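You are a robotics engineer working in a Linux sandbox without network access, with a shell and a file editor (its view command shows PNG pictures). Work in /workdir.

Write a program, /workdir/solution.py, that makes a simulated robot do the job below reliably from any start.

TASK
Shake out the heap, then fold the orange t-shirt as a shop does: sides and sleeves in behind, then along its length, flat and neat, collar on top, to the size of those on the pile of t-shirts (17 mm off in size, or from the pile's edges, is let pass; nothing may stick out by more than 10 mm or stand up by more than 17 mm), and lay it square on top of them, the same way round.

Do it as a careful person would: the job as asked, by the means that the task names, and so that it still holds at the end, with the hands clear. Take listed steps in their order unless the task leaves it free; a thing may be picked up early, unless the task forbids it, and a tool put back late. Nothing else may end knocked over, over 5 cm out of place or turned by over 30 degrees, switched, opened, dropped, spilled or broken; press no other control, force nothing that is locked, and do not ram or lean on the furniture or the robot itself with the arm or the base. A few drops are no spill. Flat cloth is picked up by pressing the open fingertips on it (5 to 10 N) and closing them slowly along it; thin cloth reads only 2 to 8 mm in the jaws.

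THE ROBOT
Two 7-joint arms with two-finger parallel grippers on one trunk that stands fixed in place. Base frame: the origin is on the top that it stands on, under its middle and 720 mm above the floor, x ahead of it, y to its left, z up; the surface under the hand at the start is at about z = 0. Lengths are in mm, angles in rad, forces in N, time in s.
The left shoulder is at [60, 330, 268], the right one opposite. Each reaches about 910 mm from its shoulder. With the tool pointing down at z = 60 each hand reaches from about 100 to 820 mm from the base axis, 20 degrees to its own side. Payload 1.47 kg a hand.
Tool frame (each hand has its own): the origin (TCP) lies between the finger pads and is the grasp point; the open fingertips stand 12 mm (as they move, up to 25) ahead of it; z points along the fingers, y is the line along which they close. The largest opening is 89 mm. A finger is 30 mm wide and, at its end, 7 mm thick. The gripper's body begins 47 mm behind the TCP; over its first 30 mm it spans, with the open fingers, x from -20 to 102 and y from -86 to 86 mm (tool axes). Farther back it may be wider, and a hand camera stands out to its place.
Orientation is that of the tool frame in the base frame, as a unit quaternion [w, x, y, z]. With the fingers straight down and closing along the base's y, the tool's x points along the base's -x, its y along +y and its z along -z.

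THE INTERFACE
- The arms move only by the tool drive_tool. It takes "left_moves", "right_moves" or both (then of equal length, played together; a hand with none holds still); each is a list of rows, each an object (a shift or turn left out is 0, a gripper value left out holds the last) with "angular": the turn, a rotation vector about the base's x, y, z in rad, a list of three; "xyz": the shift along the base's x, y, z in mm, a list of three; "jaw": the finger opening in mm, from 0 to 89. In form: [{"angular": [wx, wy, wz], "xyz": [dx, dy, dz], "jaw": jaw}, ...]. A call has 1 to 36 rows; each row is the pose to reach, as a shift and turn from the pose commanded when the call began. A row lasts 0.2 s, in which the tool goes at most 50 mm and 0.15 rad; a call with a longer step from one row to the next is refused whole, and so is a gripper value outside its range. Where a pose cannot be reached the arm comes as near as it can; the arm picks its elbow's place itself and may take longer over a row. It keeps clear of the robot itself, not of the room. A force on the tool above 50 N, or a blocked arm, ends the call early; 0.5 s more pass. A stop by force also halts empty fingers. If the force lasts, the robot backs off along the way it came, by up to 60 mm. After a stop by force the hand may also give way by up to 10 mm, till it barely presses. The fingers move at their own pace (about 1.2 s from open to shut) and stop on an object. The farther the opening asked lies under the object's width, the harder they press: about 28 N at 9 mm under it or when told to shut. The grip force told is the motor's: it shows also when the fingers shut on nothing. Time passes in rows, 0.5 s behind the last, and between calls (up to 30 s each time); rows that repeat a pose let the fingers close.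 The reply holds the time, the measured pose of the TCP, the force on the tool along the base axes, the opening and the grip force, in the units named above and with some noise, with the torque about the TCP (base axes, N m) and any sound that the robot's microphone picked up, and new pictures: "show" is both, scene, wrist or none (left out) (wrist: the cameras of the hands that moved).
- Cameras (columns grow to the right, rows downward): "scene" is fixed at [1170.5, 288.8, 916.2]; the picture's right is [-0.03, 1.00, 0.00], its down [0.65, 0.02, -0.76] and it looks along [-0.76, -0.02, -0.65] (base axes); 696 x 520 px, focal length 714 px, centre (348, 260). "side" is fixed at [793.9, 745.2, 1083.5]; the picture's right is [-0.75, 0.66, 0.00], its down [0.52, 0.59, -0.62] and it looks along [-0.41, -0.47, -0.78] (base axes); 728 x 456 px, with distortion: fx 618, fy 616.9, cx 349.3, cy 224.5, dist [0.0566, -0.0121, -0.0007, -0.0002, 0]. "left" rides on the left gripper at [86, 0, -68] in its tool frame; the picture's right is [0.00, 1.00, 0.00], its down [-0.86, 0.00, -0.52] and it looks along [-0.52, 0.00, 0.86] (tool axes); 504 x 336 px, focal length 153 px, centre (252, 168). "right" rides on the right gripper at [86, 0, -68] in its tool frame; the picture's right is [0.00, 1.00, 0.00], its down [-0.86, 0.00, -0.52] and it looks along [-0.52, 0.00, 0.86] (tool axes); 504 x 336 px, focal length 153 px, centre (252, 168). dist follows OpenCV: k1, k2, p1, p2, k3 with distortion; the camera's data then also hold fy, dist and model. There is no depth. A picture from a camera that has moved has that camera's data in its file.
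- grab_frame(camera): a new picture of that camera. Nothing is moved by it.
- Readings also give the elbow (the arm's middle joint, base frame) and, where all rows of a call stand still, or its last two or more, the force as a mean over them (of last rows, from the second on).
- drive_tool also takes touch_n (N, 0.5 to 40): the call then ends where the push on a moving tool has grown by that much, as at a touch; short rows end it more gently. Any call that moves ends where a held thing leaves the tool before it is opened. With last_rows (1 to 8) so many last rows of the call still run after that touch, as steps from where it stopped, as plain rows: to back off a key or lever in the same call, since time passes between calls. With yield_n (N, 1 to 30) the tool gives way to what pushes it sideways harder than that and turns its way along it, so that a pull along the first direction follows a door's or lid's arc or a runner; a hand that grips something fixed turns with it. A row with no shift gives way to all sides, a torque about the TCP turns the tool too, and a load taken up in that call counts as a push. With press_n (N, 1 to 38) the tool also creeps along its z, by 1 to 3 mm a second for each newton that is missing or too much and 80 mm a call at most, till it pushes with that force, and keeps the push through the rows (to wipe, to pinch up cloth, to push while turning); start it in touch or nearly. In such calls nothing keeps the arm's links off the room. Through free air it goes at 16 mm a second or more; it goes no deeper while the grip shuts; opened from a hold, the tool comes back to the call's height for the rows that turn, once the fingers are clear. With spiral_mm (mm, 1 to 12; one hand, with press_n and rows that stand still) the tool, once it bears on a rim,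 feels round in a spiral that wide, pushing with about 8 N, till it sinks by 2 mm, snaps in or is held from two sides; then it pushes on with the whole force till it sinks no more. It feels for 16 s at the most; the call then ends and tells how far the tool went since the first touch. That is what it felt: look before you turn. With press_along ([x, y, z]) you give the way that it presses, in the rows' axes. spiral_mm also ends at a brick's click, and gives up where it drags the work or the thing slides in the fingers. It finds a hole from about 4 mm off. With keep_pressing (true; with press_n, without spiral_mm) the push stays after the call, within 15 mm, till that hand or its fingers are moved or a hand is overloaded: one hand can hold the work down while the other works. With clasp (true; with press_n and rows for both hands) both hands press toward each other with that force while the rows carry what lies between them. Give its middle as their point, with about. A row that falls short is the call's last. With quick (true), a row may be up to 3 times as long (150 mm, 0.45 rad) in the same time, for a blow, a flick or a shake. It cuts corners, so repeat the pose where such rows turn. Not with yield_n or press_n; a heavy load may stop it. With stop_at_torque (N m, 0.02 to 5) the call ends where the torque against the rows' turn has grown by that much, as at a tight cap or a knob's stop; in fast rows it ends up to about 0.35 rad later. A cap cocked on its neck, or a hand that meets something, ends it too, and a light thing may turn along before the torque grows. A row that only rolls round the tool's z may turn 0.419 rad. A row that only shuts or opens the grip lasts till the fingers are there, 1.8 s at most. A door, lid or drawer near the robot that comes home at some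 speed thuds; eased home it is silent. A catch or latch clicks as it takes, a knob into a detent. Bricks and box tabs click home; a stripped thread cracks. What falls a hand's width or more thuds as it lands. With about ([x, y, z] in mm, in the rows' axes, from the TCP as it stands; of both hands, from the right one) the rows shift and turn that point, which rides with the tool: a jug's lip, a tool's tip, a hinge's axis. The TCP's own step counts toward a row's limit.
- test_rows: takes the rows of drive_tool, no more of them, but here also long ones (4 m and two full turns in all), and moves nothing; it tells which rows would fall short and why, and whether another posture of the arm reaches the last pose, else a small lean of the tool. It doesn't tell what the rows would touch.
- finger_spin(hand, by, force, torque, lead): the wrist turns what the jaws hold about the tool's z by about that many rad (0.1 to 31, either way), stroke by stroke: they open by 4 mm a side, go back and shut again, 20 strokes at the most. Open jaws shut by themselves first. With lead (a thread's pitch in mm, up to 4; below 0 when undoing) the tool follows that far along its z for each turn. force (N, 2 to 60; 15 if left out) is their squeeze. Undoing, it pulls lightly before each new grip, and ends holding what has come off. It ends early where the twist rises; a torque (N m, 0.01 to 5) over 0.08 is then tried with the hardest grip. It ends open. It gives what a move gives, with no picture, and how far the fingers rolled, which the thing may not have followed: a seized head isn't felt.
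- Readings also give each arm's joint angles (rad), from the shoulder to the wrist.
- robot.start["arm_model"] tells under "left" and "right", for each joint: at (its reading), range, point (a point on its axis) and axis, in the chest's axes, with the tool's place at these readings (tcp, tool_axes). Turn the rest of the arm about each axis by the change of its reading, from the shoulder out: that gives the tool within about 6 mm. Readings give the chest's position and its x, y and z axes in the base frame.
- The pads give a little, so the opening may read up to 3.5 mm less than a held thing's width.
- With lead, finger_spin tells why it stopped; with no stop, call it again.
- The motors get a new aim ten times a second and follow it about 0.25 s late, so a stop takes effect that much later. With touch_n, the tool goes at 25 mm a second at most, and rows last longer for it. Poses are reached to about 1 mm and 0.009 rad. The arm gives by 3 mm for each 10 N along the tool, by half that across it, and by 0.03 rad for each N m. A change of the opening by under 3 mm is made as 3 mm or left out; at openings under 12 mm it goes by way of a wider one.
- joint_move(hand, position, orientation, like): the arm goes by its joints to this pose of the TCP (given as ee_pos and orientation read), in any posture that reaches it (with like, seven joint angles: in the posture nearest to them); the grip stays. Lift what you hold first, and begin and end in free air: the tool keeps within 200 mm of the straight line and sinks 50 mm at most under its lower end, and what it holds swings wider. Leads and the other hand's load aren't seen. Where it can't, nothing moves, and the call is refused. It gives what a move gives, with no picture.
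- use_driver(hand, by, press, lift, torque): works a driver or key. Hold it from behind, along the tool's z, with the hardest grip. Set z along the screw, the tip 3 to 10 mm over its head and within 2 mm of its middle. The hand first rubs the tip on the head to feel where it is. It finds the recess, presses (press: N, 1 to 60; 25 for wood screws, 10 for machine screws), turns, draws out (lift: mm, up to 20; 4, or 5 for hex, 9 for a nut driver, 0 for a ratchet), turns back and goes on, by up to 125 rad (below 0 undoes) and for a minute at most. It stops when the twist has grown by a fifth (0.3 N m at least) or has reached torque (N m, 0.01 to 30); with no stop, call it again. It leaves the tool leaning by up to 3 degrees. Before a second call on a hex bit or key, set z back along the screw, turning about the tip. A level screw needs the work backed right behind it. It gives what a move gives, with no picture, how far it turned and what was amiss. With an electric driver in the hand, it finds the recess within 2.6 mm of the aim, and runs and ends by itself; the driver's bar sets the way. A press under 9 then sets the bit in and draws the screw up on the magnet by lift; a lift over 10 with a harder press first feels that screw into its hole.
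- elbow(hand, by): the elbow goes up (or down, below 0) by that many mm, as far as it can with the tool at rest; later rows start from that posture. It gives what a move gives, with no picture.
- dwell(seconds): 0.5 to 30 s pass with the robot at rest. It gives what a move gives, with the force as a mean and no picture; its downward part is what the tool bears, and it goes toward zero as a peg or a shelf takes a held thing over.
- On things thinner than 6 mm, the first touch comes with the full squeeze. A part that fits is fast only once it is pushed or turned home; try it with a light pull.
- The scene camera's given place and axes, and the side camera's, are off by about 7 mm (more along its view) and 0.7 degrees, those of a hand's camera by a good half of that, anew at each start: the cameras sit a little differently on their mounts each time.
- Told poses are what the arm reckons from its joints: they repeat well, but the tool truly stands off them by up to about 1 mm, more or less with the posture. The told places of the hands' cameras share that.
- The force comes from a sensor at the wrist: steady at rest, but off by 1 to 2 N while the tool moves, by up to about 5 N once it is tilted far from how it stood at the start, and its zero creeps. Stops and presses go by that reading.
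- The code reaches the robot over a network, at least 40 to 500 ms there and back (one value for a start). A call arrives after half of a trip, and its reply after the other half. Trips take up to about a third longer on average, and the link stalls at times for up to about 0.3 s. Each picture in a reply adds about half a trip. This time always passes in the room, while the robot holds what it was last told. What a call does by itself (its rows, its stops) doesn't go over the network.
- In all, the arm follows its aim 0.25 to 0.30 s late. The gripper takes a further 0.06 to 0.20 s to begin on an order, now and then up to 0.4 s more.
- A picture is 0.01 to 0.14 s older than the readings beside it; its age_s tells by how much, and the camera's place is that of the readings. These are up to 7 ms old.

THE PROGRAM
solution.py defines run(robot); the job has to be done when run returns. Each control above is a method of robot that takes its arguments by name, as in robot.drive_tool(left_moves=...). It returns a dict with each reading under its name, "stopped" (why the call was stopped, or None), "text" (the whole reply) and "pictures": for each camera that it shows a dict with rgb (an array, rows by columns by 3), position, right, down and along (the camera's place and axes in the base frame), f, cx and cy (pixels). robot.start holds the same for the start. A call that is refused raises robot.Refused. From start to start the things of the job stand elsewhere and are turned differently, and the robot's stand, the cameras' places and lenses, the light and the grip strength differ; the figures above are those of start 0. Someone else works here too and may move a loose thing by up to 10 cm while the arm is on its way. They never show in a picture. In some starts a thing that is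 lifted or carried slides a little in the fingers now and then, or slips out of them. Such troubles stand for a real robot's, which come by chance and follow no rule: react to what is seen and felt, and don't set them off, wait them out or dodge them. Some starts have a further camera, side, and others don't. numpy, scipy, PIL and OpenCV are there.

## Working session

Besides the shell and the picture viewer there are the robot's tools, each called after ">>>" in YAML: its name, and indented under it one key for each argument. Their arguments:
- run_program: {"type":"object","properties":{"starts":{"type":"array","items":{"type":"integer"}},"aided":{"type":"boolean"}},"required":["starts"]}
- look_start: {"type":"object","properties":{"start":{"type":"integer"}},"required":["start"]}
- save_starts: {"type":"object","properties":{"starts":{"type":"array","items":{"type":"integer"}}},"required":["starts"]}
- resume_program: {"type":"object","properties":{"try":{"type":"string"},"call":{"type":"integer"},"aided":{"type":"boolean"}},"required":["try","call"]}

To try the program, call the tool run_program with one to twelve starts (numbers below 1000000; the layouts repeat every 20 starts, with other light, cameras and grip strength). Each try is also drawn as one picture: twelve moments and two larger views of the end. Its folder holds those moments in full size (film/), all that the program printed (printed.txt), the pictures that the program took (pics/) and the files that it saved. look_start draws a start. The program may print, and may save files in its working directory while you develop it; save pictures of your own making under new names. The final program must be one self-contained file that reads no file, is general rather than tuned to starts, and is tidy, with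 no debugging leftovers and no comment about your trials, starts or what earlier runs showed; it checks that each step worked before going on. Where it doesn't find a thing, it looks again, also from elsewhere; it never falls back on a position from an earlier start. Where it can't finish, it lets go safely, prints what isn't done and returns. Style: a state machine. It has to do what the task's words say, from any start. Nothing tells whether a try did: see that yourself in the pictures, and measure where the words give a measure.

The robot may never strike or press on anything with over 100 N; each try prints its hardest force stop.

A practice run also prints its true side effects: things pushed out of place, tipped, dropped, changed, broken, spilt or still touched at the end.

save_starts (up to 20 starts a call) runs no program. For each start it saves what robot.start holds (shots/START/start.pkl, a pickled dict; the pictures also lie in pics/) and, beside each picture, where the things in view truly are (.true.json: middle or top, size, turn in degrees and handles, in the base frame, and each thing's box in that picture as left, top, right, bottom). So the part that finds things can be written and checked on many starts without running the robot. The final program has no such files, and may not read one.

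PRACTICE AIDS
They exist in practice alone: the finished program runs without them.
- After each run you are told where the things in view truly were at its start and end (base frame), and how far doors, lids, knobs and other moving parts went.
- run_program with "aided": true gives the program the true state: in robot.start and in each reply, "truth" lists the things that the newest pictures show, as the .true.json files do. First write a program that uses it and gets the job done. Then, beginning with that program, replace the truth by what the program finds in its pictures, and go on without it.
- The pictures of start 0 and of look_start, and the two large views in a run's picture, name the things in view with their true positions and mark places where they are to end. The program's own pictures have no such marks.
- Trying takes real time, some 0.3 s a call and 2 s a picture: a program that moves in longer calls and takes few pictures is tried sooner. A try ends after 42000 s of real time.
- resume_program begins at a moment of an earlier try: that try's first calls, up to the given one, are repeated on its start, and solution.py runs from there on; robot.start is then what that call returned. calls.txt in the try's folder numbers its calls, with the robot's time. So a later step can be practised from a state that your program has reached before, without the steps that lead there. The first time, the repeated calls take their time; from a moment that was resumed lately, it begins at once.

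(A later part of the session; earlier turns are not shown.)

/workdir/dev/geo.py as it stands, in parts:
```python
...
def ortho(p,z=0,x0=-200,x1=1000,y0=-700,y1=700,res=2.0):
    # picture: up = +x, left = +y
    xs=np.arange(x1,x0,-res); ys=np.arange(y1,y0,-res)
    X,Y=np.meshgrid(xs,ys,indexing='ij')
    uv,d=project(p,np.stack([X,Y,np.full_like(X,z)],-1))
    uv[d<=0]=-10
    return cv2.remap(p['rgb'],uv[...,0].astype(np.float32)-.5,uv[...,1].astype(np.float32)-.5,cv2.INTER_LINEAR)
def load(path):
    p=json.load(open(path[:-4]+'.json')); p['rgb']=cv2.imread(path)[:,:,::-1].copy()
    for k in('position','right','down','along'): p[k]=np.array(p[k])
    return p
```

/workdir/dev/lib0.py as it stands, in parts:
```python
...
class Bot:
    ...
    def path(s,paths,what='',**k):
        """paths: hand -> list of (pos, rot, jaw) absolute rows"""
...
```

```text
[21] snap scene [([[352.0, 359.0, 50.0], [391.0, 354.0, 190.0], [403.0, 422.0, 512.0], [446.0, 427.0, 74.0]], [377.0, 375.0, 303.0], 0.09, 527.0)]
[22] snap side [([[352.0, 359.0, 50.0], [391.0, 354.0, 190.0], [403.0, 422.0, 512.0], [445.0, 427.0, 74.0]], [377.0, 375.0, 303.0], 0.09, 527.0)]
[23] snap left [([[352.0, 359.0, 50.0], [391.0, 354.0, 190.0], [403.0, 422.0, 512.0], [446.0, 427.0, 74.0]], [377.0, 375.0, 303.0], 0.09, 527.0)]
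[24 t=50.6 real=1302] go stop=None l:[131, 420, 510] w2.4 F[0.2, 0.0, -0.8] q[0.4, -1.1, -0.2, 1.9, -0.3, 2.2, 0.1] r:[130, -219, 511] w0.0 F[0.2, 0.3, 0.3] q[0.5, -1.0, 0.2, 1.9, 0.1, 2.1, 0.7]
[25 t=53.4 real=1376] go stop=stopped in row 11 (left hand): the force on the tool passed its limit at 62 N (the readings are from after the stop); the commanded pose is now the measured one l:[349, 421, 331] w2.4 F[-1.6, 0.1, 5.4] q[0.5, -0.9, -0.6, 2.3, -0.4, 1.5, 0.1] r:[347, -220, 300] w0.0 F[-0.2, 0.1, 0.4] q[0.5, -0.7, -0.1, 2.4, -0.1, 1.3, 0.4]
[26 t=56.7 real=1454] jaw stop=None l:[348, 420, 331] w39.6 F[-0.1, 0.2, 0.7] q[0.5, -0.9, -0.6, 2.3, -0.4, 1.5, 0.1] r:[348, -219, 301] w40.0 F[0.2, 0.4, -0.1] q[0.5, -0.7, -0.1, 2.4, -0.1, 1.3, 0.4]
[27 t=57.8 real=1481] go stop=stopped in row 3 (left hand): the force on the tool passed its limit at 50 N (the readings are from after the stop); the commanded pose is now the measured one l:[372, 420, 329] w40.0 F[-1.0, 0.2, 2.9] q[0.6, -0.8, -0.6, 2.3, -0.4, 1.4, 0.1] r:[369, -220, 284] w40.0 F[-0.6, 0.2, -2.7] q[0.5, -0.6, -0.1, 2.4, -0.1, 1.2, 0.4]
[28] snap left [([[104.0, 429.0, 14.0], [321.0, 339.0, 27.0], [373.0, 412.0, 307.0], [196.0, 412.0, 8.0]], [340.0, 315.0, 133.0], 0.2, 327.0)]
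[29] snap right [([[104.0, 429.0, 13.0], [321.0, 339.0, 27.0], [373.0, 412.0, 307.0], [196.0, 412.0, 8.0]], [350.0, 313.0, 132.0], 0.2, 327.0)]
[30] snap scene [([[104.0, 429.0, 13.0], [320.0, 339.0, 26.0], [373.0, 411.0, 307.0], [196.0, 412.0, 7.0]], [345.0, 314.0, 131.0], 0.2, 327.0)]
[31] snap side [([[104.0, 429.0, 13.0], [321.0, 339.0, 26.0], [373.0, 411.0, 307.0], [196.0, 412.0, 7.0]], [349.0, 313.0, 131.0], 0.2, 327.0)]

start 12: the program ran to its end; ended at 52 s after 30 calls; force stops 0; side effects: none; picture: runs/005_start12/film.png
truly, at the start (base frame, mm): orange t-shirt middle [526.0, -9.0, 32.0], its own corners (two of the hem, then the upper outer ends) [[477.0, -72.0, 1.0], [519.0, -12.0, 1.0], [633.0, -38.0, 1.0], [432.0, 1.0, 1.0]], the middle of its top edge [599.0, 38.0, 5.0], 20% lying open; folded yellow t-shirt middle [278.0, -159.0, 31.0], turned -68.0 degrees; folded grey t-shirt middle [285.0, -160.0, 10.0], turned -71.0 degrees; apple middle [387.0, 538.0, 79.0], turned 13.0 degrees
truly, at the end (base frame, mm): orange t-shirt middle [387.0, 45.0, 12.0], its own corners (two of the hem, then the upper outer ends) [[546.0, -77.0, 9.0], [557.0, 122.0, 8.0], [330.0, 273.0, 7.0], [354.0, -95.0, 1.0]], the middle of its top edge [391.0, 99.0, 2.0], 48% lying open
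 [399.0, 89.0, 408.0], 0.2, 543.0)]
[16 t=34.0 real=1214] go stop=None l:[401, 259, 540] w3.5 F[-0.4, -4.2, -0.3] q[0.8, -0.5, -0.3, 1.6, -0.3, 1.7, 0.4] r:[402, -58, 539] w5.1 F[0.7, 4.7, 0.1] q[0.4, -0.1, 0.3, 1.3, -0.2, 1.7, 0.7]
[17 t=36.9 real=1343] shake stop=None l:[401, 259, 540] w3.5 F[-0.3, -4.8, -0.3] q[0.9, -0.5, -0.3, 1.6, -0.3, 1.7, 0.5] r:[401, -58, 539] w5.1 F[0.2, 4.8, -0.7] q[0.4, -0.1, 0.3, 1.4, -0.1, 1.7, 0.7]
[18] snap left [([[484.0, -42.0, 321.0], [527.0, 120.0, 327.0], [397.0, 260.0, 520.0], [427.0, -83.0, 455.0]], [399.0, 91.0, 401.0], 0.26, 546.0)]
[19] snap right [([[459.0, -43.0, 316.0], [440.0, 123.0, 305.0], [397.0, 260.0, 520.0], [428.0, -84.0, 455.0]], [394.0, 91.0, 401.0], 0.19, 546.0)]
[20] snap scene [([[450.0, -45.0, 316.0], [467.0, 124.0, 307.0], [397.0, 260.0, 520.0], [428.0, -83.0, 455.0]], [396.0, 91.0, 401.0], 0.2, 546.0)]
[21] snap side [([[465.0, -41.0, 317.0], [473.0, 125.0, 308.0], [397.0, 260.0, 520.0], [428.0, -83.0, 455.0]], [398.0, 91.0, 401.0], 0.21, 546.0)]
[22] snap left [([[457.0, -43.0, 316.0], [451.0, 124.0, 305.0], [397.0, 260.0, 520.0], [428.0, -83.0, 455.0]], [397.0, 91.0, 401.0], 0.19, 546.0)]
[23 t=41.9 real=1533] go stop=None l:[561, 256, 255] w3.5 F[-0.4, -3.7, -0.1] q[0.8, -0.0, -0.7, 2.0, -0.0, 1.0, 0.2] r:[561, -56, 256] w5.1 F[0.2, 3.8, -0.4] q[0.3, 0.2, 0.2, 1.7, -0.2, 1.1, 0.6]
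[24 t=44.7 real=1650] go stop=None l:[326, 257, 40] w3.5 F[-0.5, -4.0, 0.3] q[0.8, -0.3, -0.6, 2.9, -0.3, 0.5, 0.5] r:[327, -56, 42] w5.1 F[0.6, 3.0, 3.1] q[0.4, 0.1, 0.3, 2.6, -0.1, 0.5, 0.9]
[25 t=47.3 real=1750] jaw stop=None l:[327, 257, 41] w39.7 F[0.2, -0.2, 0.0] q[0.8, -0.3, -0.6, 2.9, -0.3, 0.5, 0.5] r:[329, -53, 44] w40.0 F[-0.1, -0.3, -0.2] q[0.4, 0.1, 0.3, 2.6, -0.1, 0.5, 0.8]
[26 t=50.3 real=1781] go stop=None l:[418, 231, 447] w39.7 F[0.1, 0.1, 0.1] q[0.9, -0.3, -0.4, 1.7, -0.1, 1.7, 0.4] r:[415, -36, 445] w40.0 F[-0.5, 0.1, 0.0] q[0.4, 0.0, 0.3, 1.4, -0.0, 1.8, 0.7]
[27] snap left [([[546.0, -77.0, 9.0], [557.0, 122.0, 8.0], [330.0, 273.0, 7.0], [354.0, -95.0, 1.0]], [391.0, 99.0, 2.0], 0.48, 45.0)]
[28] snap right [([[546.0, -77.0, 9.0], [557.0, 122.0, 8.0], [330.0, 273.0, 7.0], [354.0, -95.0, 1.0]], [391.0, 99.0, 2.0], 0.48, 45.0)]
[29] snap scene [([[546.0, -77.0, 9.0], [557.0, 122.0, 8.0], [330.0, 273.0, 7.0], [354.0, -95.0, 1.0]], [391.0, 99.0, 2.0], 0.48, 45.0)]
[30] snap side [([[546.0, -77.0, 9.0], [557.0, 122.0, 8.0], [330.0, 273.0, 7.0], [354.0, -95.0, 1.0]], [391.0, 99.0, 2.0], 0.48, 45.0)]

start 5: the program ran to its end; ended at 56 s after 38 calls; force stops 0; side effects: wash tee is still touched; picture: runs/005_start5/film.png
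truly, at the start (base frame, mm): orange t-shirt middle [548.0, -10.0, 32.0], its own corners (two of the hem, then the upper outer ends) [[510.0, -79.0, 1.0], [542.0, -13.0, 1.0], [658.0, -20.0, 1.0], [454.0, -15.0, 1.0]], the middle of its top edge [612.0, 49.0, 5.0], 20% lying open; folded yellow t-shirt middle [368.0, -212.0, 31.0], turned -37.0 degrees; folded grey t-shirt middle [378.0, -204.0, 10.0], turned -39.0 degrees; apple middle [458.0, 468.0, 79.0], turned 13.0 degrees
truly, at the end (base frame, mm): orange t-shirt middle [436.0, 18.0, 400.0], its own corners (two of the hem, then the upper outer ends) [[440.0, 307.0, 443.0], [461.0, 91.0, 374.0], [438.0, -209.0, 449.0], [434.0, 128.0, 213.0]], the middle of its top edge [411.0, -107.0, 305.0], 19% lying open; date stamp middle [269.0, 650.0, 339.0], turned 45.0 degrees; apple middle [458.0, 468.0, 79.0], turned 13.0 degrees; folded yellow t-shirt middle [368.0, -212.0, 31.0], turned -37.0 degrees
[504.0, 48.0, 264.0], [453.0, 80.0, 429.0], [471.0, 18.0, 737.0], [444.0, -28.0, 310.0]], [393.0, 19.0, 554.0], 0.11, 764.0)]
[26] snap left [([[504.0, 50.0, 264.0], [453.0, 81.0, 430.0], [471.0, 18.0, 737.0], [444.0, -27.0, 310.0]], [393.0, 19.0, 554.0], 0.11, 764.0)]
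[27 t=46.2 real=1505] go stop=None l:[445, 87, 334] w70.3 F[0.2, -0.1, -0.5] q[0.8, -0.6, -0.3, 2.7, -0.6, 0.2, 0.5] r:[450, 0, 740] w2.1 F[0.0, -0.3, -0.8] q[0.6, -0.2, 0.1, 1.4, 0.0, 0.9, -0.0]
[28] snap left [([[505.0, 50.0, 264.0], [454.0, 81.0, 430.0], [471.0, 18.0, 736.0], [444.0, -27.0, 310.0]], [393.0, 20.0, 554.0], 0.11, 764.0)]
[29 t=47.7 real=1540] go stop=None l:[505, 50, 278] w70.3 F[0.1, -0.2, -0.1] q[0.6, -0.2, -0.2, 2.5, -0.7, -0.1, 0.6] r:[450, 0, 740] w2.1 F[0.1, -0.2, -0.8] q[0.6, -0.2, 0.1, 1.4, 0.0, 0.9, -0.0]
[30] snap left [([[523.0, 30.0, 263.0], [482.0, 76.0, 427.0], [471.0, 18.0, 736.0], [443.0, -23.0, 310.0]], [394.0, 23.0, 554.0], 0.11, 764.0)]
[31 t=50.0 real=1602] jaw stop=None l:[504, 50, 278] w2.1 F[0.3, -0.3, -0.5] q[0.6, -0.2, -0.2, 2.5, -0.7, -0.1, 0.6] r:[450, 0, 740] w2.1 F[0.1, 0.0, -0.8] q[0.6, -0.2, 0.1, 1.4, 0.0, 0.9, -0.0]
[32 t=52.3 real=1666] go stop=None l:[418, 297, 469] w2.1 F[-0.1, -4.4, -0.8] q[0.7, -0.7, -0.3, 2.0, -0.4, 1.4, 0.4] r:[420, -200, 470] w2.1 F[-0.1, 3.6, -0.5] q[0.4, -0.5, 0.0, 2.0, -0.1, 1.3, 0.4]
[33 t=53.9 real=1732] go stop=stopped in row 5 (left hand): the force on the tool changed by as much as was asked; the commanded pose now lies on the row's line, as far along as the tool got l:[418, 308, 469] w2.1 F[0.2, -5.9, -0.9] q[0.7, -0.7, -0.4, 2.0, -0.4, 1.4, 0.4] r:[419, -209, 469] w2.1 F[-0.2, 5.5, -0.5] q[0.4, -0.6, 0.0, 2.0, -0.1, 1.3, 0.4]
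[34 t=55.4 real=1783] shake stop=None l:[419, 308, 469] w2.1 F[0.0, -5.8, -0.8] q[0.7, -0.7, -0.4, 2.0, -0.4, 1.4, 0.4] r:[419, -209, 469] w2.1 F[-0.3, 5.5, -0.1] q[0.4, -0.6, 0.0, 2.0, -0.1, 1.3, 0.4]
[35] snap left [([[440.0, 307.0, 443.0], [468.0, 91.0, 374.0], [438.0, -209.0, 449.0], [434.0, 128.0, 213.0]], [411.0, -107.0, 304.0], 0.2, 496.0)]
[36] snap right [([[440.0, 307.0, 443.0], [460.0, 90.0, 373.0], [438.0, -209.0, 449.0], [436.0, 127.0, 213.0]], [412.0, -107.0, 305.0], 0.19, 496.0)]
[37] snap scene [([[440.0, 307.0, 443.0], [470.0, 91.0, 375.0], [438.0, -209.0, 449.0], [435.0, 128.0, 213.0]], [410.0, -107.0, 305.0], 0.2, 496.0)]
[38] snap side [([[440.0, 307.0, 443.0], [462.0, 91.0, 373.0], [438.0, -209.0, 449.0], [434.0, 128.0, 213.0]], [412.0, -107.0, 304.0], 0.19, 496.0)]

start 6: the program ran to its end; ended at 62 s after 38 calls; force stops 0; side effects: wash tee is still touched; picture: runs/005_start6/film.png
truly, at the start (base frame, mm): orange t-shirt middle [412.0, 58.0, 32.0], its own corners (two of the hem, then the upper outer ends) [[366.0, -7.0, 1.0], [405.0, 55.0, 1.0], [520.0, 35.0, 1.0], [317.0, 62.0, 1.0]], the middle of its top edge [482.0, 109.0, 5.0], 21% lying open; folded yellow t-shirt middle [244.0, -190.0, 31.0], turned -53.0 degrees; folded grey t-shirt middle [261.0, -194.0, 10.0], turned -55.0 degrees; apple middle [316.0, 538.0, 79.0], turned 13.0 degrees; apple middle [383.0, 611.0, 78.0], turned -82.0 degrees
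truly, at the end (base frame, mm): orange t-shirt middle [449.0, 49.0, 381.0], its own corners (two of the hem, then the upper outer ends) [[446.0, 336.0, 447.0], [412.0, 89.0, 300.0], [447.0, -238.0, 469.0], [466.0, 163.0, 188.0]], the middle of its top edge [456.0, -75.0, 267.0], 18% lying open
([[434.0, 10.0, 236.0], [424.0, -37.0, 405.0], [467.0, 12.0, 757.0], [479.0, 61.0, 270.0]], [390.0, 48.0, 509.0], 0.08, 760.0)]
[26] snap left [([[434.0, 11.0, 236.0], [425.0, -37.0, 405.0], [467.0, 12.0, 757.0], [479.0, 63.0, 270.0]], [390.0, 48.0, 509.0], 0.08, 760.0)]
[27 t=47.8 real=1214] go stop=None l:[380, 56, 307] w70.1 F[-0.2, 0.0, -0.1] q[0.6, -0.7, 0.2, 2.8, 0.4, 0.1, -0.3] r:[450, 0, 740] w1.2 F[-1.7, 1.3, -0.1] q[-0.4, -0.4, 0.7, 1.3, 0.6, 1.0, -0.3]
[28] snap left [([[434.0, 9.0, 236.0], [427.0, -39.0, 405.0], [467.0, 12.0, 757.0], [478.0, 62.0, 270.0]], [389.0, 46.0, 509.0], 0.08, 760.0)]
[29 t=49.6 real=1249] go stop=None l:[434, 9, 250] w70.1 F[-0.3, -0.1, 0.2] q[0.9, -0.2, -0.1, 2.7, 0.4, -0.2, -0.3] r:[450, 0, 740] w1.2 F[-1.7, 1.3, 0.0] q[-0.4, -0.4, 0.7, 1.3, 0.6, 1.0, -0.3]
[30] snap left [([[462.0, -4.0, 238.0], [443.0, -50.0, 406.0], [467.0, 12.0, 757.0], [488.0, 58.0, 271.0]], [399.0, 25.0, 506.0], 0.09, 760.0)]
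[31 t=53.1 real=1314] jaw stop=None l:[434, 8, 250] w1.7 F[-0.2, 0.0, 0.0] q[0.9, -0.2, -0.1, 2.7, 0.4, -0.2, -0.3] r:[450, 0, 740] w1.2 F[-1.5, 1.4, -0.1] q[-0.4, -0.4, 0.7, 1.3, 0.6, 1.0, -0.3]
[32 t=56.4 real=1385] go stop=None l:[421, 300, 469] w1.7 F[-0.1, -0.8, -0.1] q[-0.1, -0.6, 0.1, 2.0, 0.1, 1.3, 0.0] r:[420, -200, 470] w1.2 F[0.0, 1.2, -0.2] q[-0.6, -0.7, 0.6, 2.0, 0.4, 1.4, -0.0]
[33 t=59.1 real=1443] go stop=stopped in row 10 (right hand): the force on the tool changed by as much as was asked; the commanded pose now lies on the row's line, as far along as the tool got l:[420, 336, 469] w1.7 F[-0.3, -2.9, -0.3] q[-0.1, -0.6, 0.0, 2.0, 0.1, 1.3, -0.1] r:[420, -236, 470] w1.2 F[-0.3, 4.0, -0.4] q[-0.6, -0.7, 0.5, 2.0, 0.4, 1.4, -0.1]
[34 t=60.6 real=1475] shake stop=None l:[420, 336, 469] w1.7 F[0.1, -3.6, 0.0] q[-0.1, -0.6, 0.0, 2.0, 0.1, 1.3, -0.1] r:[420, -235, 469] w1.2 F[-0.2, 3.6, 0.2] q[-0.6, -0.7, 0.5, 2.0, 0.4, 1.4, -0.1]
[35] snap left [([[446.0, 336.0, 447.0], [408.0, 89.0, 302.0], [448.0, -237.0, 469.0], [462.0, 161.0, 190.0]], [458.0, -74.0, 269.0], 0.18, 480.0)]
[36] snap right [([[446.0, 336.0, 447.0], [413.0, 89.0, 299.0], [447.0, -238.0, 469.0], [464.0, 162.0, 187.0]], [457.0, -74.0, 267.0], 0.18, 480.0)]
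[37] snap scene [([[446.0, 336.0, 447.0], [411.0, 89.0, 300.0], [447.0, -238.0, 469.0], [466.0, 163.0, 188.0]], [456.0, -75.0, 267.0], 0.18, 480.0)]
[38] snap side [([[446.0, 336.0, 447.0], [413.0, 89.0, 300.0], [447.0, -238.0, 469.0], [466.0, 163.0, 188.0]], [456.0, -75.0, 267.0], 0.18, 480.0)]

start 9: the program ran to its end; ended at 65 s after 38 calls; force stops 0; side effects: wash tee is still touched; picture: runs/005_start9/film.png
truly, at the start (base frame, mm): orange t-shirt middle [485.0, 63.0, 32.0], its own corners (two of the hem, then the upper outer ends) [[427.0, 9.0, 1.0], [477.0, 62.0, 1.0], [587.0, 20.0, 1.0], [393.0, 86.0, 1.0]], the middle of its top edge [563.0, 101.0, 5.0], 21% lying open; folded yellow t-shirt middle [270.0, -174.0, 31.0], turned -50.0 degrees; folded grey t-shirt middle [286.0, -177.0, 10.0], turned -53.0 degrees; apple middle [387.0, 538.0, 79.0], turned 13.0 degrees; apple middle [454.0, 611.0, 78.0], turned -82.0 degrees; apple middle [319.0, 606.0, 76.0], turned 154.0 degrees
truly, at the end (base frame, mm): orange t-shirt middle [445.0, 48.0, 410.0], its own corners (two of the hem, then the upper outer ends) [[412.0, -211.0, 454.0], [428.0, 17.0, 331.0], [415.0, 311.0, 452.0], [454.0, -55.0, 220.0]], the middle of its top edge [441.0, 173.0, 310.0], 17% lying open
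)]
[25] snap side [([[453.0, 3.0, 723.0], [412.0, 28.0, 517.0], [466.0, 60.0, 298.0], [434.0, 9.0, 433.0]], [477.0, -65.0, 353.0], 0.11, 769.0)]
[26] snap left [([[453.0, 3.0, 723.0], [413.0, 30.0, 517.0], [465.0, 59.0, 298.0], [435.0, 7.0, 433.0]], [476.0, -67.0, 353.0], 0.11, 769.0)]
[27 t=51.6 real=1359] go stop=None l:[406, 98, 368] w70.6 F[-0.8, 0.3, 0.7] q[0.9, -0.8, -0.3, 2.7, -0.6, 0.4, 0.4] r:[450, 0, 740] w2.9 F[0.1, -1.0, 0.2] q[0.0, -0.3, 0.5, 1.4, 0.3, 0.9, -0.2]
[28] snap left [([[453.0, 3.0, 723.0], [413.0, 29.0, 517.0], [465.0, 59.0, 298.0], [435.0, 8.0, 433.0]], [476.0, -67.0, 353.0], 0.11, 769.0)]
[29 t=53.2 real=1386] go stop=None l:[465, 58, 312] w69.8 F[-0.9, 0.2, 0.9] q[0.8, -0.4, -0.3, 2.6, -0.6, 0.0, 0.5] r:[450, 0, 740] w2.9 F[0.1, -0.9, 0.3] q[0.0, -0.3, 0.5, 1.4, 0.3, 0.9, -0.2]
[30] snap left [([[453.0, 3.0, 723.0], [413.0, 29.0, 517.0], [465.0, 59.0, 298.0], [435.0, 8.0, 433.0]], [476.0, -67.0, 353.0], 0.11, 769.0)]
[31 t=59.7 real=1541] jaw stop=None l:[466, 58, 312] w2.9 F[-1.0, 0.2, 1.1] q[0.8, -0.4, -0.3, 2.6, -0.6, 0.0, 0.5] r:[450, 0, 740] w2.9 F[0.1, -1.0, 0.2] q[0.0, -0.3, 0.5, 1.4, 0.3, 0.9, -0.2]
[32 t=61.9 real=1599] go stop=None l:[420, 300, 470] w3.2 F[-0.7, -2.8, 0.5] q[0.7, -0.7, -0.3, 2.0, -0.4, 1.4, 0.4] r:[419, -200, 470] w2.9 F[-0.3, 2.9, 0.1] q[-0.2, -0.6, 0.4, 2.0, 0.2, 1.3, 0.2]
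[33 t=63.5 real=1634] go stop=stopped in row 5 (left hand): the force on the tool changed by as much as was asked; the commanded pose now lies on the row's line, as far along as the tool got l:[419, 312, 470] w3.6 F[-0.7, -4.1, 0.1] q[0.7, -0.7, -0.4, 2.0, -0.4, 1.4, 0.4] r:[419, -212, 470] w3.2 F[-0.4, 4.6, 0.0] q[-0.2, -0.6, 0.4, 2.0, 0.1, 1.3, 0.1]
[34 t=65.0 real=1665] shake stop=None l:[420, 311, 470] w3.6 F[-0.4, -4.4, 0.1] q[0.7, -0.7, -0.4, 2.0, -0.4, 1.4, 0.4] r:[419, -212, 470] w3.2 F[-0.7, 4.5, 0.5] q[-0.2, -0.6, 0.4, 2.0, 0.1, 1.3, 0.2]
[35] snap left [([[412.0, -211.0, 454.0], [421.0, 16.0, 331.0], [415.0, 311.0, 452.0], [455.0, -56.0, 220.0]], [444.0, 173.0, 309.0], 0.17, 505.0)]
[36] snap right [([[412.0, -211.0, 454.0], [423.0, 16.0, 330.0], [415.0, 311.0, 452.0], [449.0, -53.0, 219.0]], [443.0, 173.0, 310.0], 0.17, 505.0)]
[37] snap scene [([[412.0, -211.0, 454.0], [424.0, 16.0, 331.0], [415.0, 311.0, 452.0], [451.0, -55.0, 220.0]], [441.0, 173.0, 310.0], 0.17, 505.0)]
[38] snap side [([[412.0, -211.0, 454.0], [428.0, 17.0, 331.0], [415.0, 311.0, 452.0], [454.0, -54.0, 219.0]], [441.0, 173.0, 310.0], 0.16, 505.0)]

start 11: the program ran to its end; ended at 70 s after 39 calls; force stops 0; side effects: none; picture: runs/005_start11/film.png
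truly, at the start (base frame, mm): orange t-shirt middle [450.0, 73.0, 32.0], its own corners (two of the hem, then the upper outer ends) [[392.0, 19.0, 1.0], [443.0, 71.0, 1.0], [551.0, 27.0, 1.0], [359.0, 98.0, 1.0]], the middle of its top edge [530.0, 108.0, 5.0], 21% lying open; folded yellow t-shirt middle [269.0, -192.0, 31.0], turned -74.0 degrees; folded grey t-shirt middle [277.0, -194.0, 10.0], turned -76.0 degrees
truly, at the end (base frame, mm): orange t-shirt middle [539.0, 81.0, 14.0], its own corners (two of the hem, then the upper outer ends) [[447.0, 34.0, 5.0], [520.0, 85.0, 2.0], [436.0, 162.0, 27.0], [643.0, -90.0, 2.0]], the middle of its top edge [636.0, 138.0, -55.0], 35% lying open; apple middle [387.0, 538.0, 79.0], turned 13.0 degrees; apple middle [319.0, 606.0, 76.0], turned 154.0 degrees; apple middle [454.0, 611.0, 78.0], turned -82.0 degrees
1, 0.3] q[1.2, -2.0, -0.8, 3.2, -1.5, 1.0, 0.7] r:[450, -1, 740] w0.0 F[0.2, 0.4, -0.1] q[0.3, -0.3, 0.3, 1.4, 0.2, 0.9, -0.1]
[28] snap left [([[447.0, 34.0, 5.0], [520.0, 85.0, 2.0], [436.0, 162.0, 27.0], [643.0, -90.0, 2.0]], [636.0, 138.0, -55.0], 0.35, 61.0)]
[29 t=51.6 real=1262] go stop=stopped in row 3 (left hand): the arm was blocked (forearm on something outside); the commanded pose is now the measured one l:[341, 159, 300] w69.8 F[-0.2, 0.2, 0.3] q[1.1, -1.8, -0.9, 3.2, -1.6, 0.8, 0.8] r:[450, -1, 740] w0.0 F[0.2, 0.3, -0.4] q[0.3, -0.3, 0.3, 1.4, 0.2, 0.9, -0.1]
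[30] snap left [([[447.0, 34.0, 5.0], [520.0, 85.0, 2.0], [436.0, 162.0, 27.0], [643.0, -90.0, 2.0]], [636.0, 138.0, -55.0], 0.35, 61.0)]
[31 t=53.9 real=1271] jaw stop=None l:[341, 159, 300] w0.0 F[-0.2, 0.1, 0.3] q[1.1, -1.8, -0.9, 3.2, -1.6, 0.8, 0.8] r:[450, -1, 740] w0.0 F[0.2, 0.4, -0.3] q[0.3, -0.3, 0.3, 1.4, 0.2, 0.9, -0.1]
[32 t=54.9 real=1275] go stop=stopped in row 2 (left hand): the arm was blocked (forearm on something outside); the commanded pose is now the measured one l:[340, 159, 300] w0.0 F[0.0, 0.3, 0.4] q[1.1, -1.8, -0.9, 3.2, -1.6, 0.8, 0.8] r:[449, -3, 738] w0.0 F[0.1, 0.3, 0.2] q[0.3, -0.3, 0.3, 1.4, 0.2, 0.9, -0.1]
[33 t=62.8 real=1298] go stop=None l:[376, 266, 375] w0.0 F[-0.3, -0.2, 0.2] q[0.9, -1.8, -0.8, 2.9, -1.1, 0.8, 0.2] r:[436, -135, 619] w0.0 F[0.2, 0.3, -0.1] q[0.4, -0.7, -0.0, 2.1, 0.4, 0.7, -0.5]
[34 t=67.1 real=1310] go stop=stopped in row 18 (left hand): the arm was blocked (forearm on something outside); the commanded pose is now the measured one l:[391, 312, 407] w0.0 F[-0.2, -0.2, 0.0] q[0.9, -1.8, -0.8, 2.8, -0.9, 0.9, 0.1] r:[430, -194, 564] w0.0 F[0.1, 0.2, -0.1] q[0.4, -0.8, -0.2, 2.3, 0.4, 0.7, -0.6]
[35 t=68.7 real=1316] shake stop=None l:[390, 312, 407] w0.0 F[0.1, 0.0, 0.0] q[0.9, -1.7, -0.8, 2.8, -0.8, 0.8, 0.0] r:[430, -194, 565] w0.0 F[0.1, 0.2, 0.2] q[0.4, -0.8, -0.2, 2.3, 0.4, 0.7, -0.6]
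[36] snap left [([[447.0, 34.0, 5.0], [520.0, 85.0, 2.0], [436.0, 162.0, 27.0], [643.0, -90.0, 2.0]], [636.0, 138.0, -55.0], 0.35, 61.0)]
[37] snap right [([[447.0, 34.0, 5.0], [520.0, 85.0, 2.0], [436.0, 162.0, 27.0], [643.0, -90.0, 2.0]], [636.0, 138.0, -55.0], 0.35, 61.0)]
[38] snap scene [([[447.0, 34.0, 5.0], [520.0, 85.0, 2.0], [436.0, 162.0, 27.0], [643.0, -90.0, 2.0]], [636.0, 138.0, -55.0], 0.35, 61.0)]
[39] snap side [([[447.0, 34.0, 5.0], [520.0, 85.0, 2.0], [436.0, 162.0, 27.0], [643.0, -90.0, 2.0]], [636.0, 138.0, -55.0], 0.35, 61.0)]
```

```bash
cd /workdir; ls -l --time-style=full-iso runs/005*/solution.py runs/005*/printed.txt runs/005*/film.png | awk '{print $7,$9}' | cut -c1-8,19-
```

```text
00:00:00 runs/005_start1/film.png
14:35:00 runs/005_start1/printed.txt
14:10:17 runs/005_start1/solution.py
00:00:00 runs/005_start10/film.png
14:38:40 runs/005_start10/printed.txt
14:10:16 runs/005_start10/solution.py
00:00:00 runs/005_start11/film.png
14:32:30 runs/005_start11/printed.txt
14:10:23 runs/005_start11/solution.py
00:00:00 runs/005_start12/film.png
14:39:19 runs/005_start12/printed.txt
14:09:26 runs/005_start12/solution.py
00:00:00 runs/005_start2/film.png
14:41:15 runs/005_start2/printed.txt
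14:09:22 runs/005_start2/solution.py
00:00:00 runs/005_start22/film.png
14:41:51 runs/005_start22/printed.txt
14:10:12 runs/005_start22/solution.py
00:00:00 runs/005_start27/film.png
14:38:01 runs/005_start27/printed.txt
14:09:27 runs/005_start27/solution.py
00:00:00 runs/005_start5/film.png
14:39:42 runs/005_start5/printed.txt
14:09:22 runs/005_start5/solution.py
00:00:00 runs/005_start6/film.png
14:34:28 runs/005_start6/printed.txt
14:09:23 runs/005_start6/solution.py
00:00:00 runs/005_start7/film.png
14:45:04 runs/005_start7/printed.txt
14:09:22 runs/005_start7/solution.py
00:00:00 runs/005_start8/film.png
14:35:37 runs/005_start8/printed.txt
14:10:23 runs/005_start8/solution.py
00:00:00 runs/005_start9/film.png
14:38:22 runs/005_start9/printed.txt
14:10:21 runs/005_start9/solution.py
```

```bash
cd /workdir; cat > dev/mont.py <<'EOF'
import sys,glob,cv2,numpy as np,os
def mont(items,out,cols=3,w=520):
    ims=[]
    for it in items:
        if isinstance(it,str): im=cv2.imread(it); lab=it.replace('runs/','').replace('/pics','').replace('.png','').replace('start','s')
        else: im,lab=it
        h=int(im.shape[0]*w/im.shape[1]); im=cv2.resize(im,(w,h),interpolation=cv2.INTER_AREA if w<im.shape[1] else cv2.INTER_CUBIC)
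        cv2.putText(im,lab,(4,14),0,0.45,(0,0,0),3); cv2.putText(im,lab,(4,14),0,0.45,(0,255,255),1); ims.append(im)
    rows=[]
    for i in range(0,len(ims),cols):
        r=ims[i:i+cols]; H=max(x.shape[0] for x in r)
        r=[np.pad(x,((0,H-x.shape[0]),(0,0),(0,0))) for x in r]; r+=[np.zeros_like(r[0])]*(cols-len(r)); rows.append(np.hstack(r))
    cv2.imwrite(out,np.vstack(rows),[cv2.IMWRITE_JPEG_QUALITY,88])
if __name__=='__main__':
    mont(sys.argv[4:],sys.argv[1],int(sys.argv[2]),int(sys.argv[3]))
EOF
python3 - <<'EOF'
import sys; sys.path.insert(0,'dev')
from mont import *
it=[]
for s in (2,22,10):
    P=sorted(glob.glob(f'runs/005_start{s}/pics/*.png'))
    sc=[p for p in P if 'scene' in p]; sd=[p for p in P if 'side' in p]; lf=[p for p in P if 'left' in p]
    it+=[sc[-2],sd[-1],lf[-1]]
mont(it,'view/a.jpg',3,520)
EOF
```

```text
(no output)
```

View /workdir/view/a.jpg

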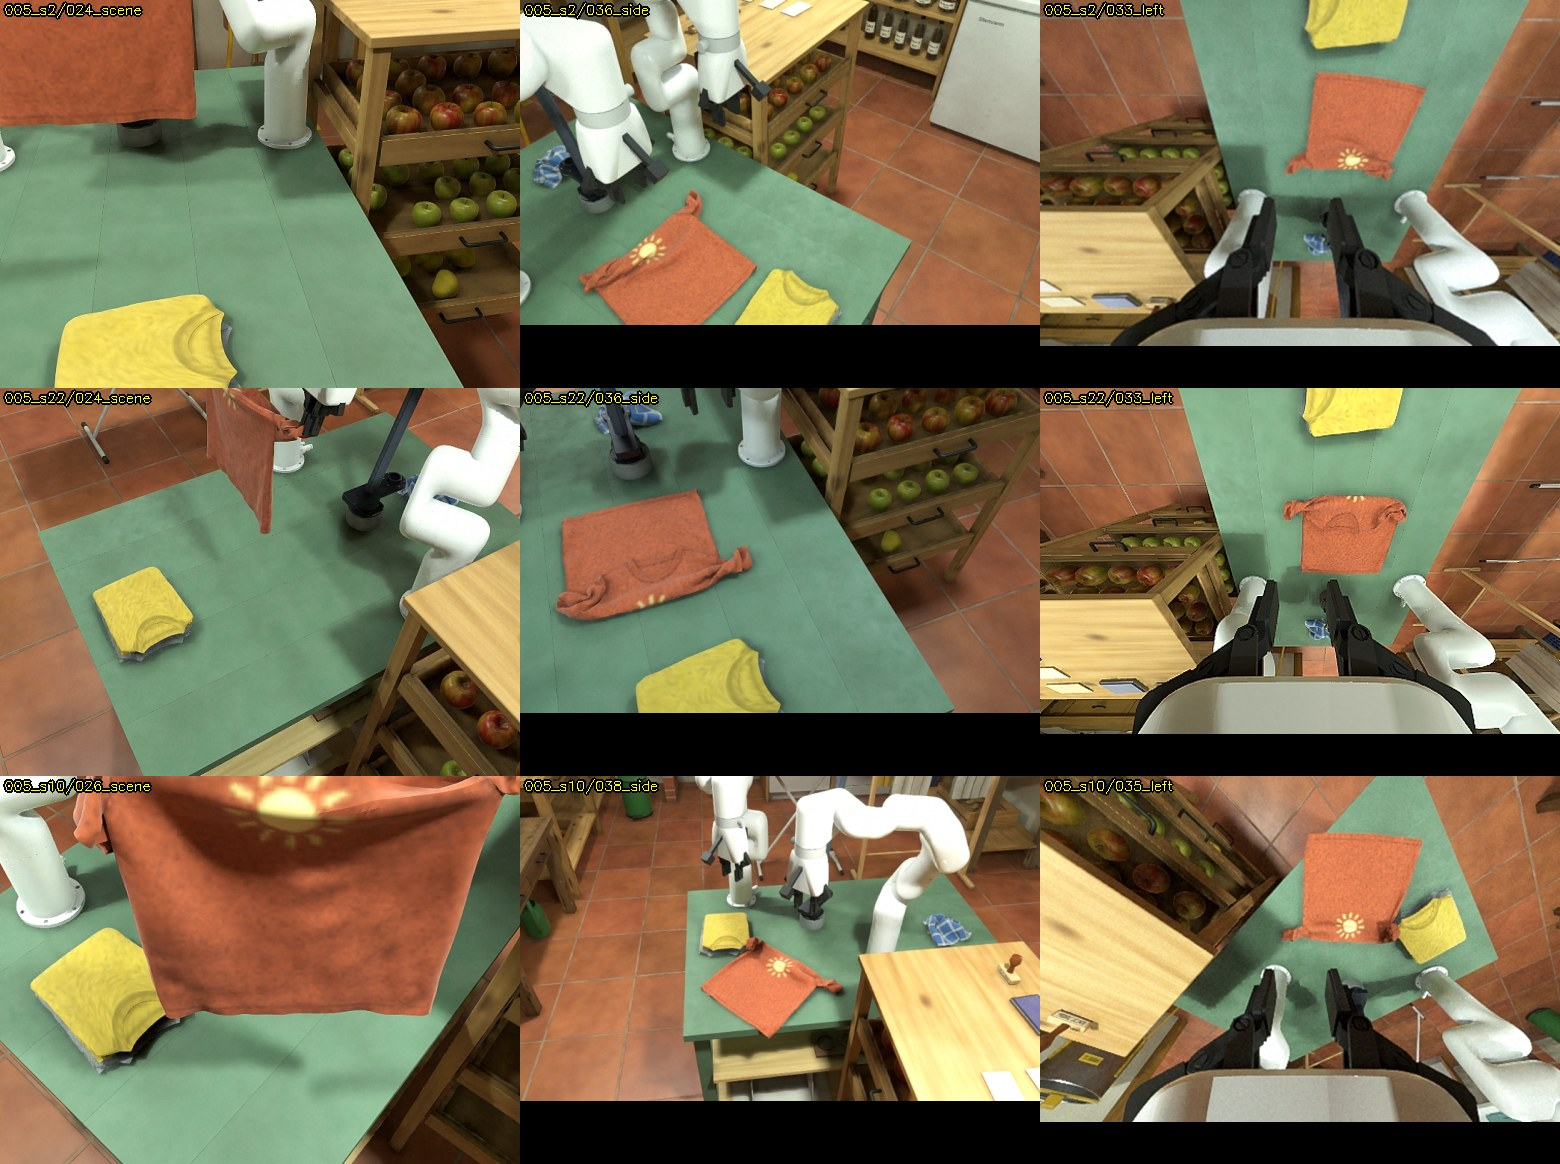

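```bash
cd /workdir; python3 - <<'EOF'
import sys; sys.path.insert(0,'dev')
from mont import *; from geo import *
it=[]
for s,c in ((2,'side'),(22,'side'),(10,'scene'),(1,'scene'),(12,'scene'),(7,'right')):
    P=sorted(glob.glob(f'runs/005_start{s}/pics/*{c}.png'))
    y0={2:-300,22:-300,7:-600}.get(s,-200)
    it.append((np.ascontiguousarray(ortho(load(P[-1]),4,80,620,y0,y0+560,1.0)[:,:,::-1]),str(s)))
mont(it,'view/a.jpg',3,520)
it=[]
for s in (5,6,9):
    P=sorted(glob.glob(f'runs/005_start{s}/pics/*.png'))
    print([os.path.basename(p)[:-4] for p in P])
    rt=[p for p in P if 'right' in p]; lf=[p for p in P if 'left' in p]; sc=[p for p in P if 'scene' in p]; sd=[p for p in P if 'side' in p]
    it+=[rt[2],rt[3],lf[3],sc[-1] if s!=9 else sd[-1]]
mont(it,'view/b.jpg',4,420)
EOF
```

```text
['000_left', '000_right', '000_scene', '000_side', '003_left', '010_right', '013_scene', '014_side', '015_right', '017_right', '020_right', '026_left', '030_scene', '031_side', '032_left', '034_left', '036_left', '043_left', '044_right', '045_scene', '046_side']
['000_left', '000_right', '000_scene', '000_side', '003_left', '010_right', '013_scene', '014_side', '015_right', '017_right', '020_right', '026_left', '030_scene', '031_side', '032_left', '034_left', '037_left', '043_left', '044_right', '045_scene', '046_side']
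['000_left', '000_right', '000_scene', '000_side', '003_left', '011_right', '015_scene', '016_side', '017_right', '019_right', '021_right', '028_left', '031_scene', '032_side', '033_left', '035_left', '037_left', '044_left', '045_right', '046_scene', '047_side']
```

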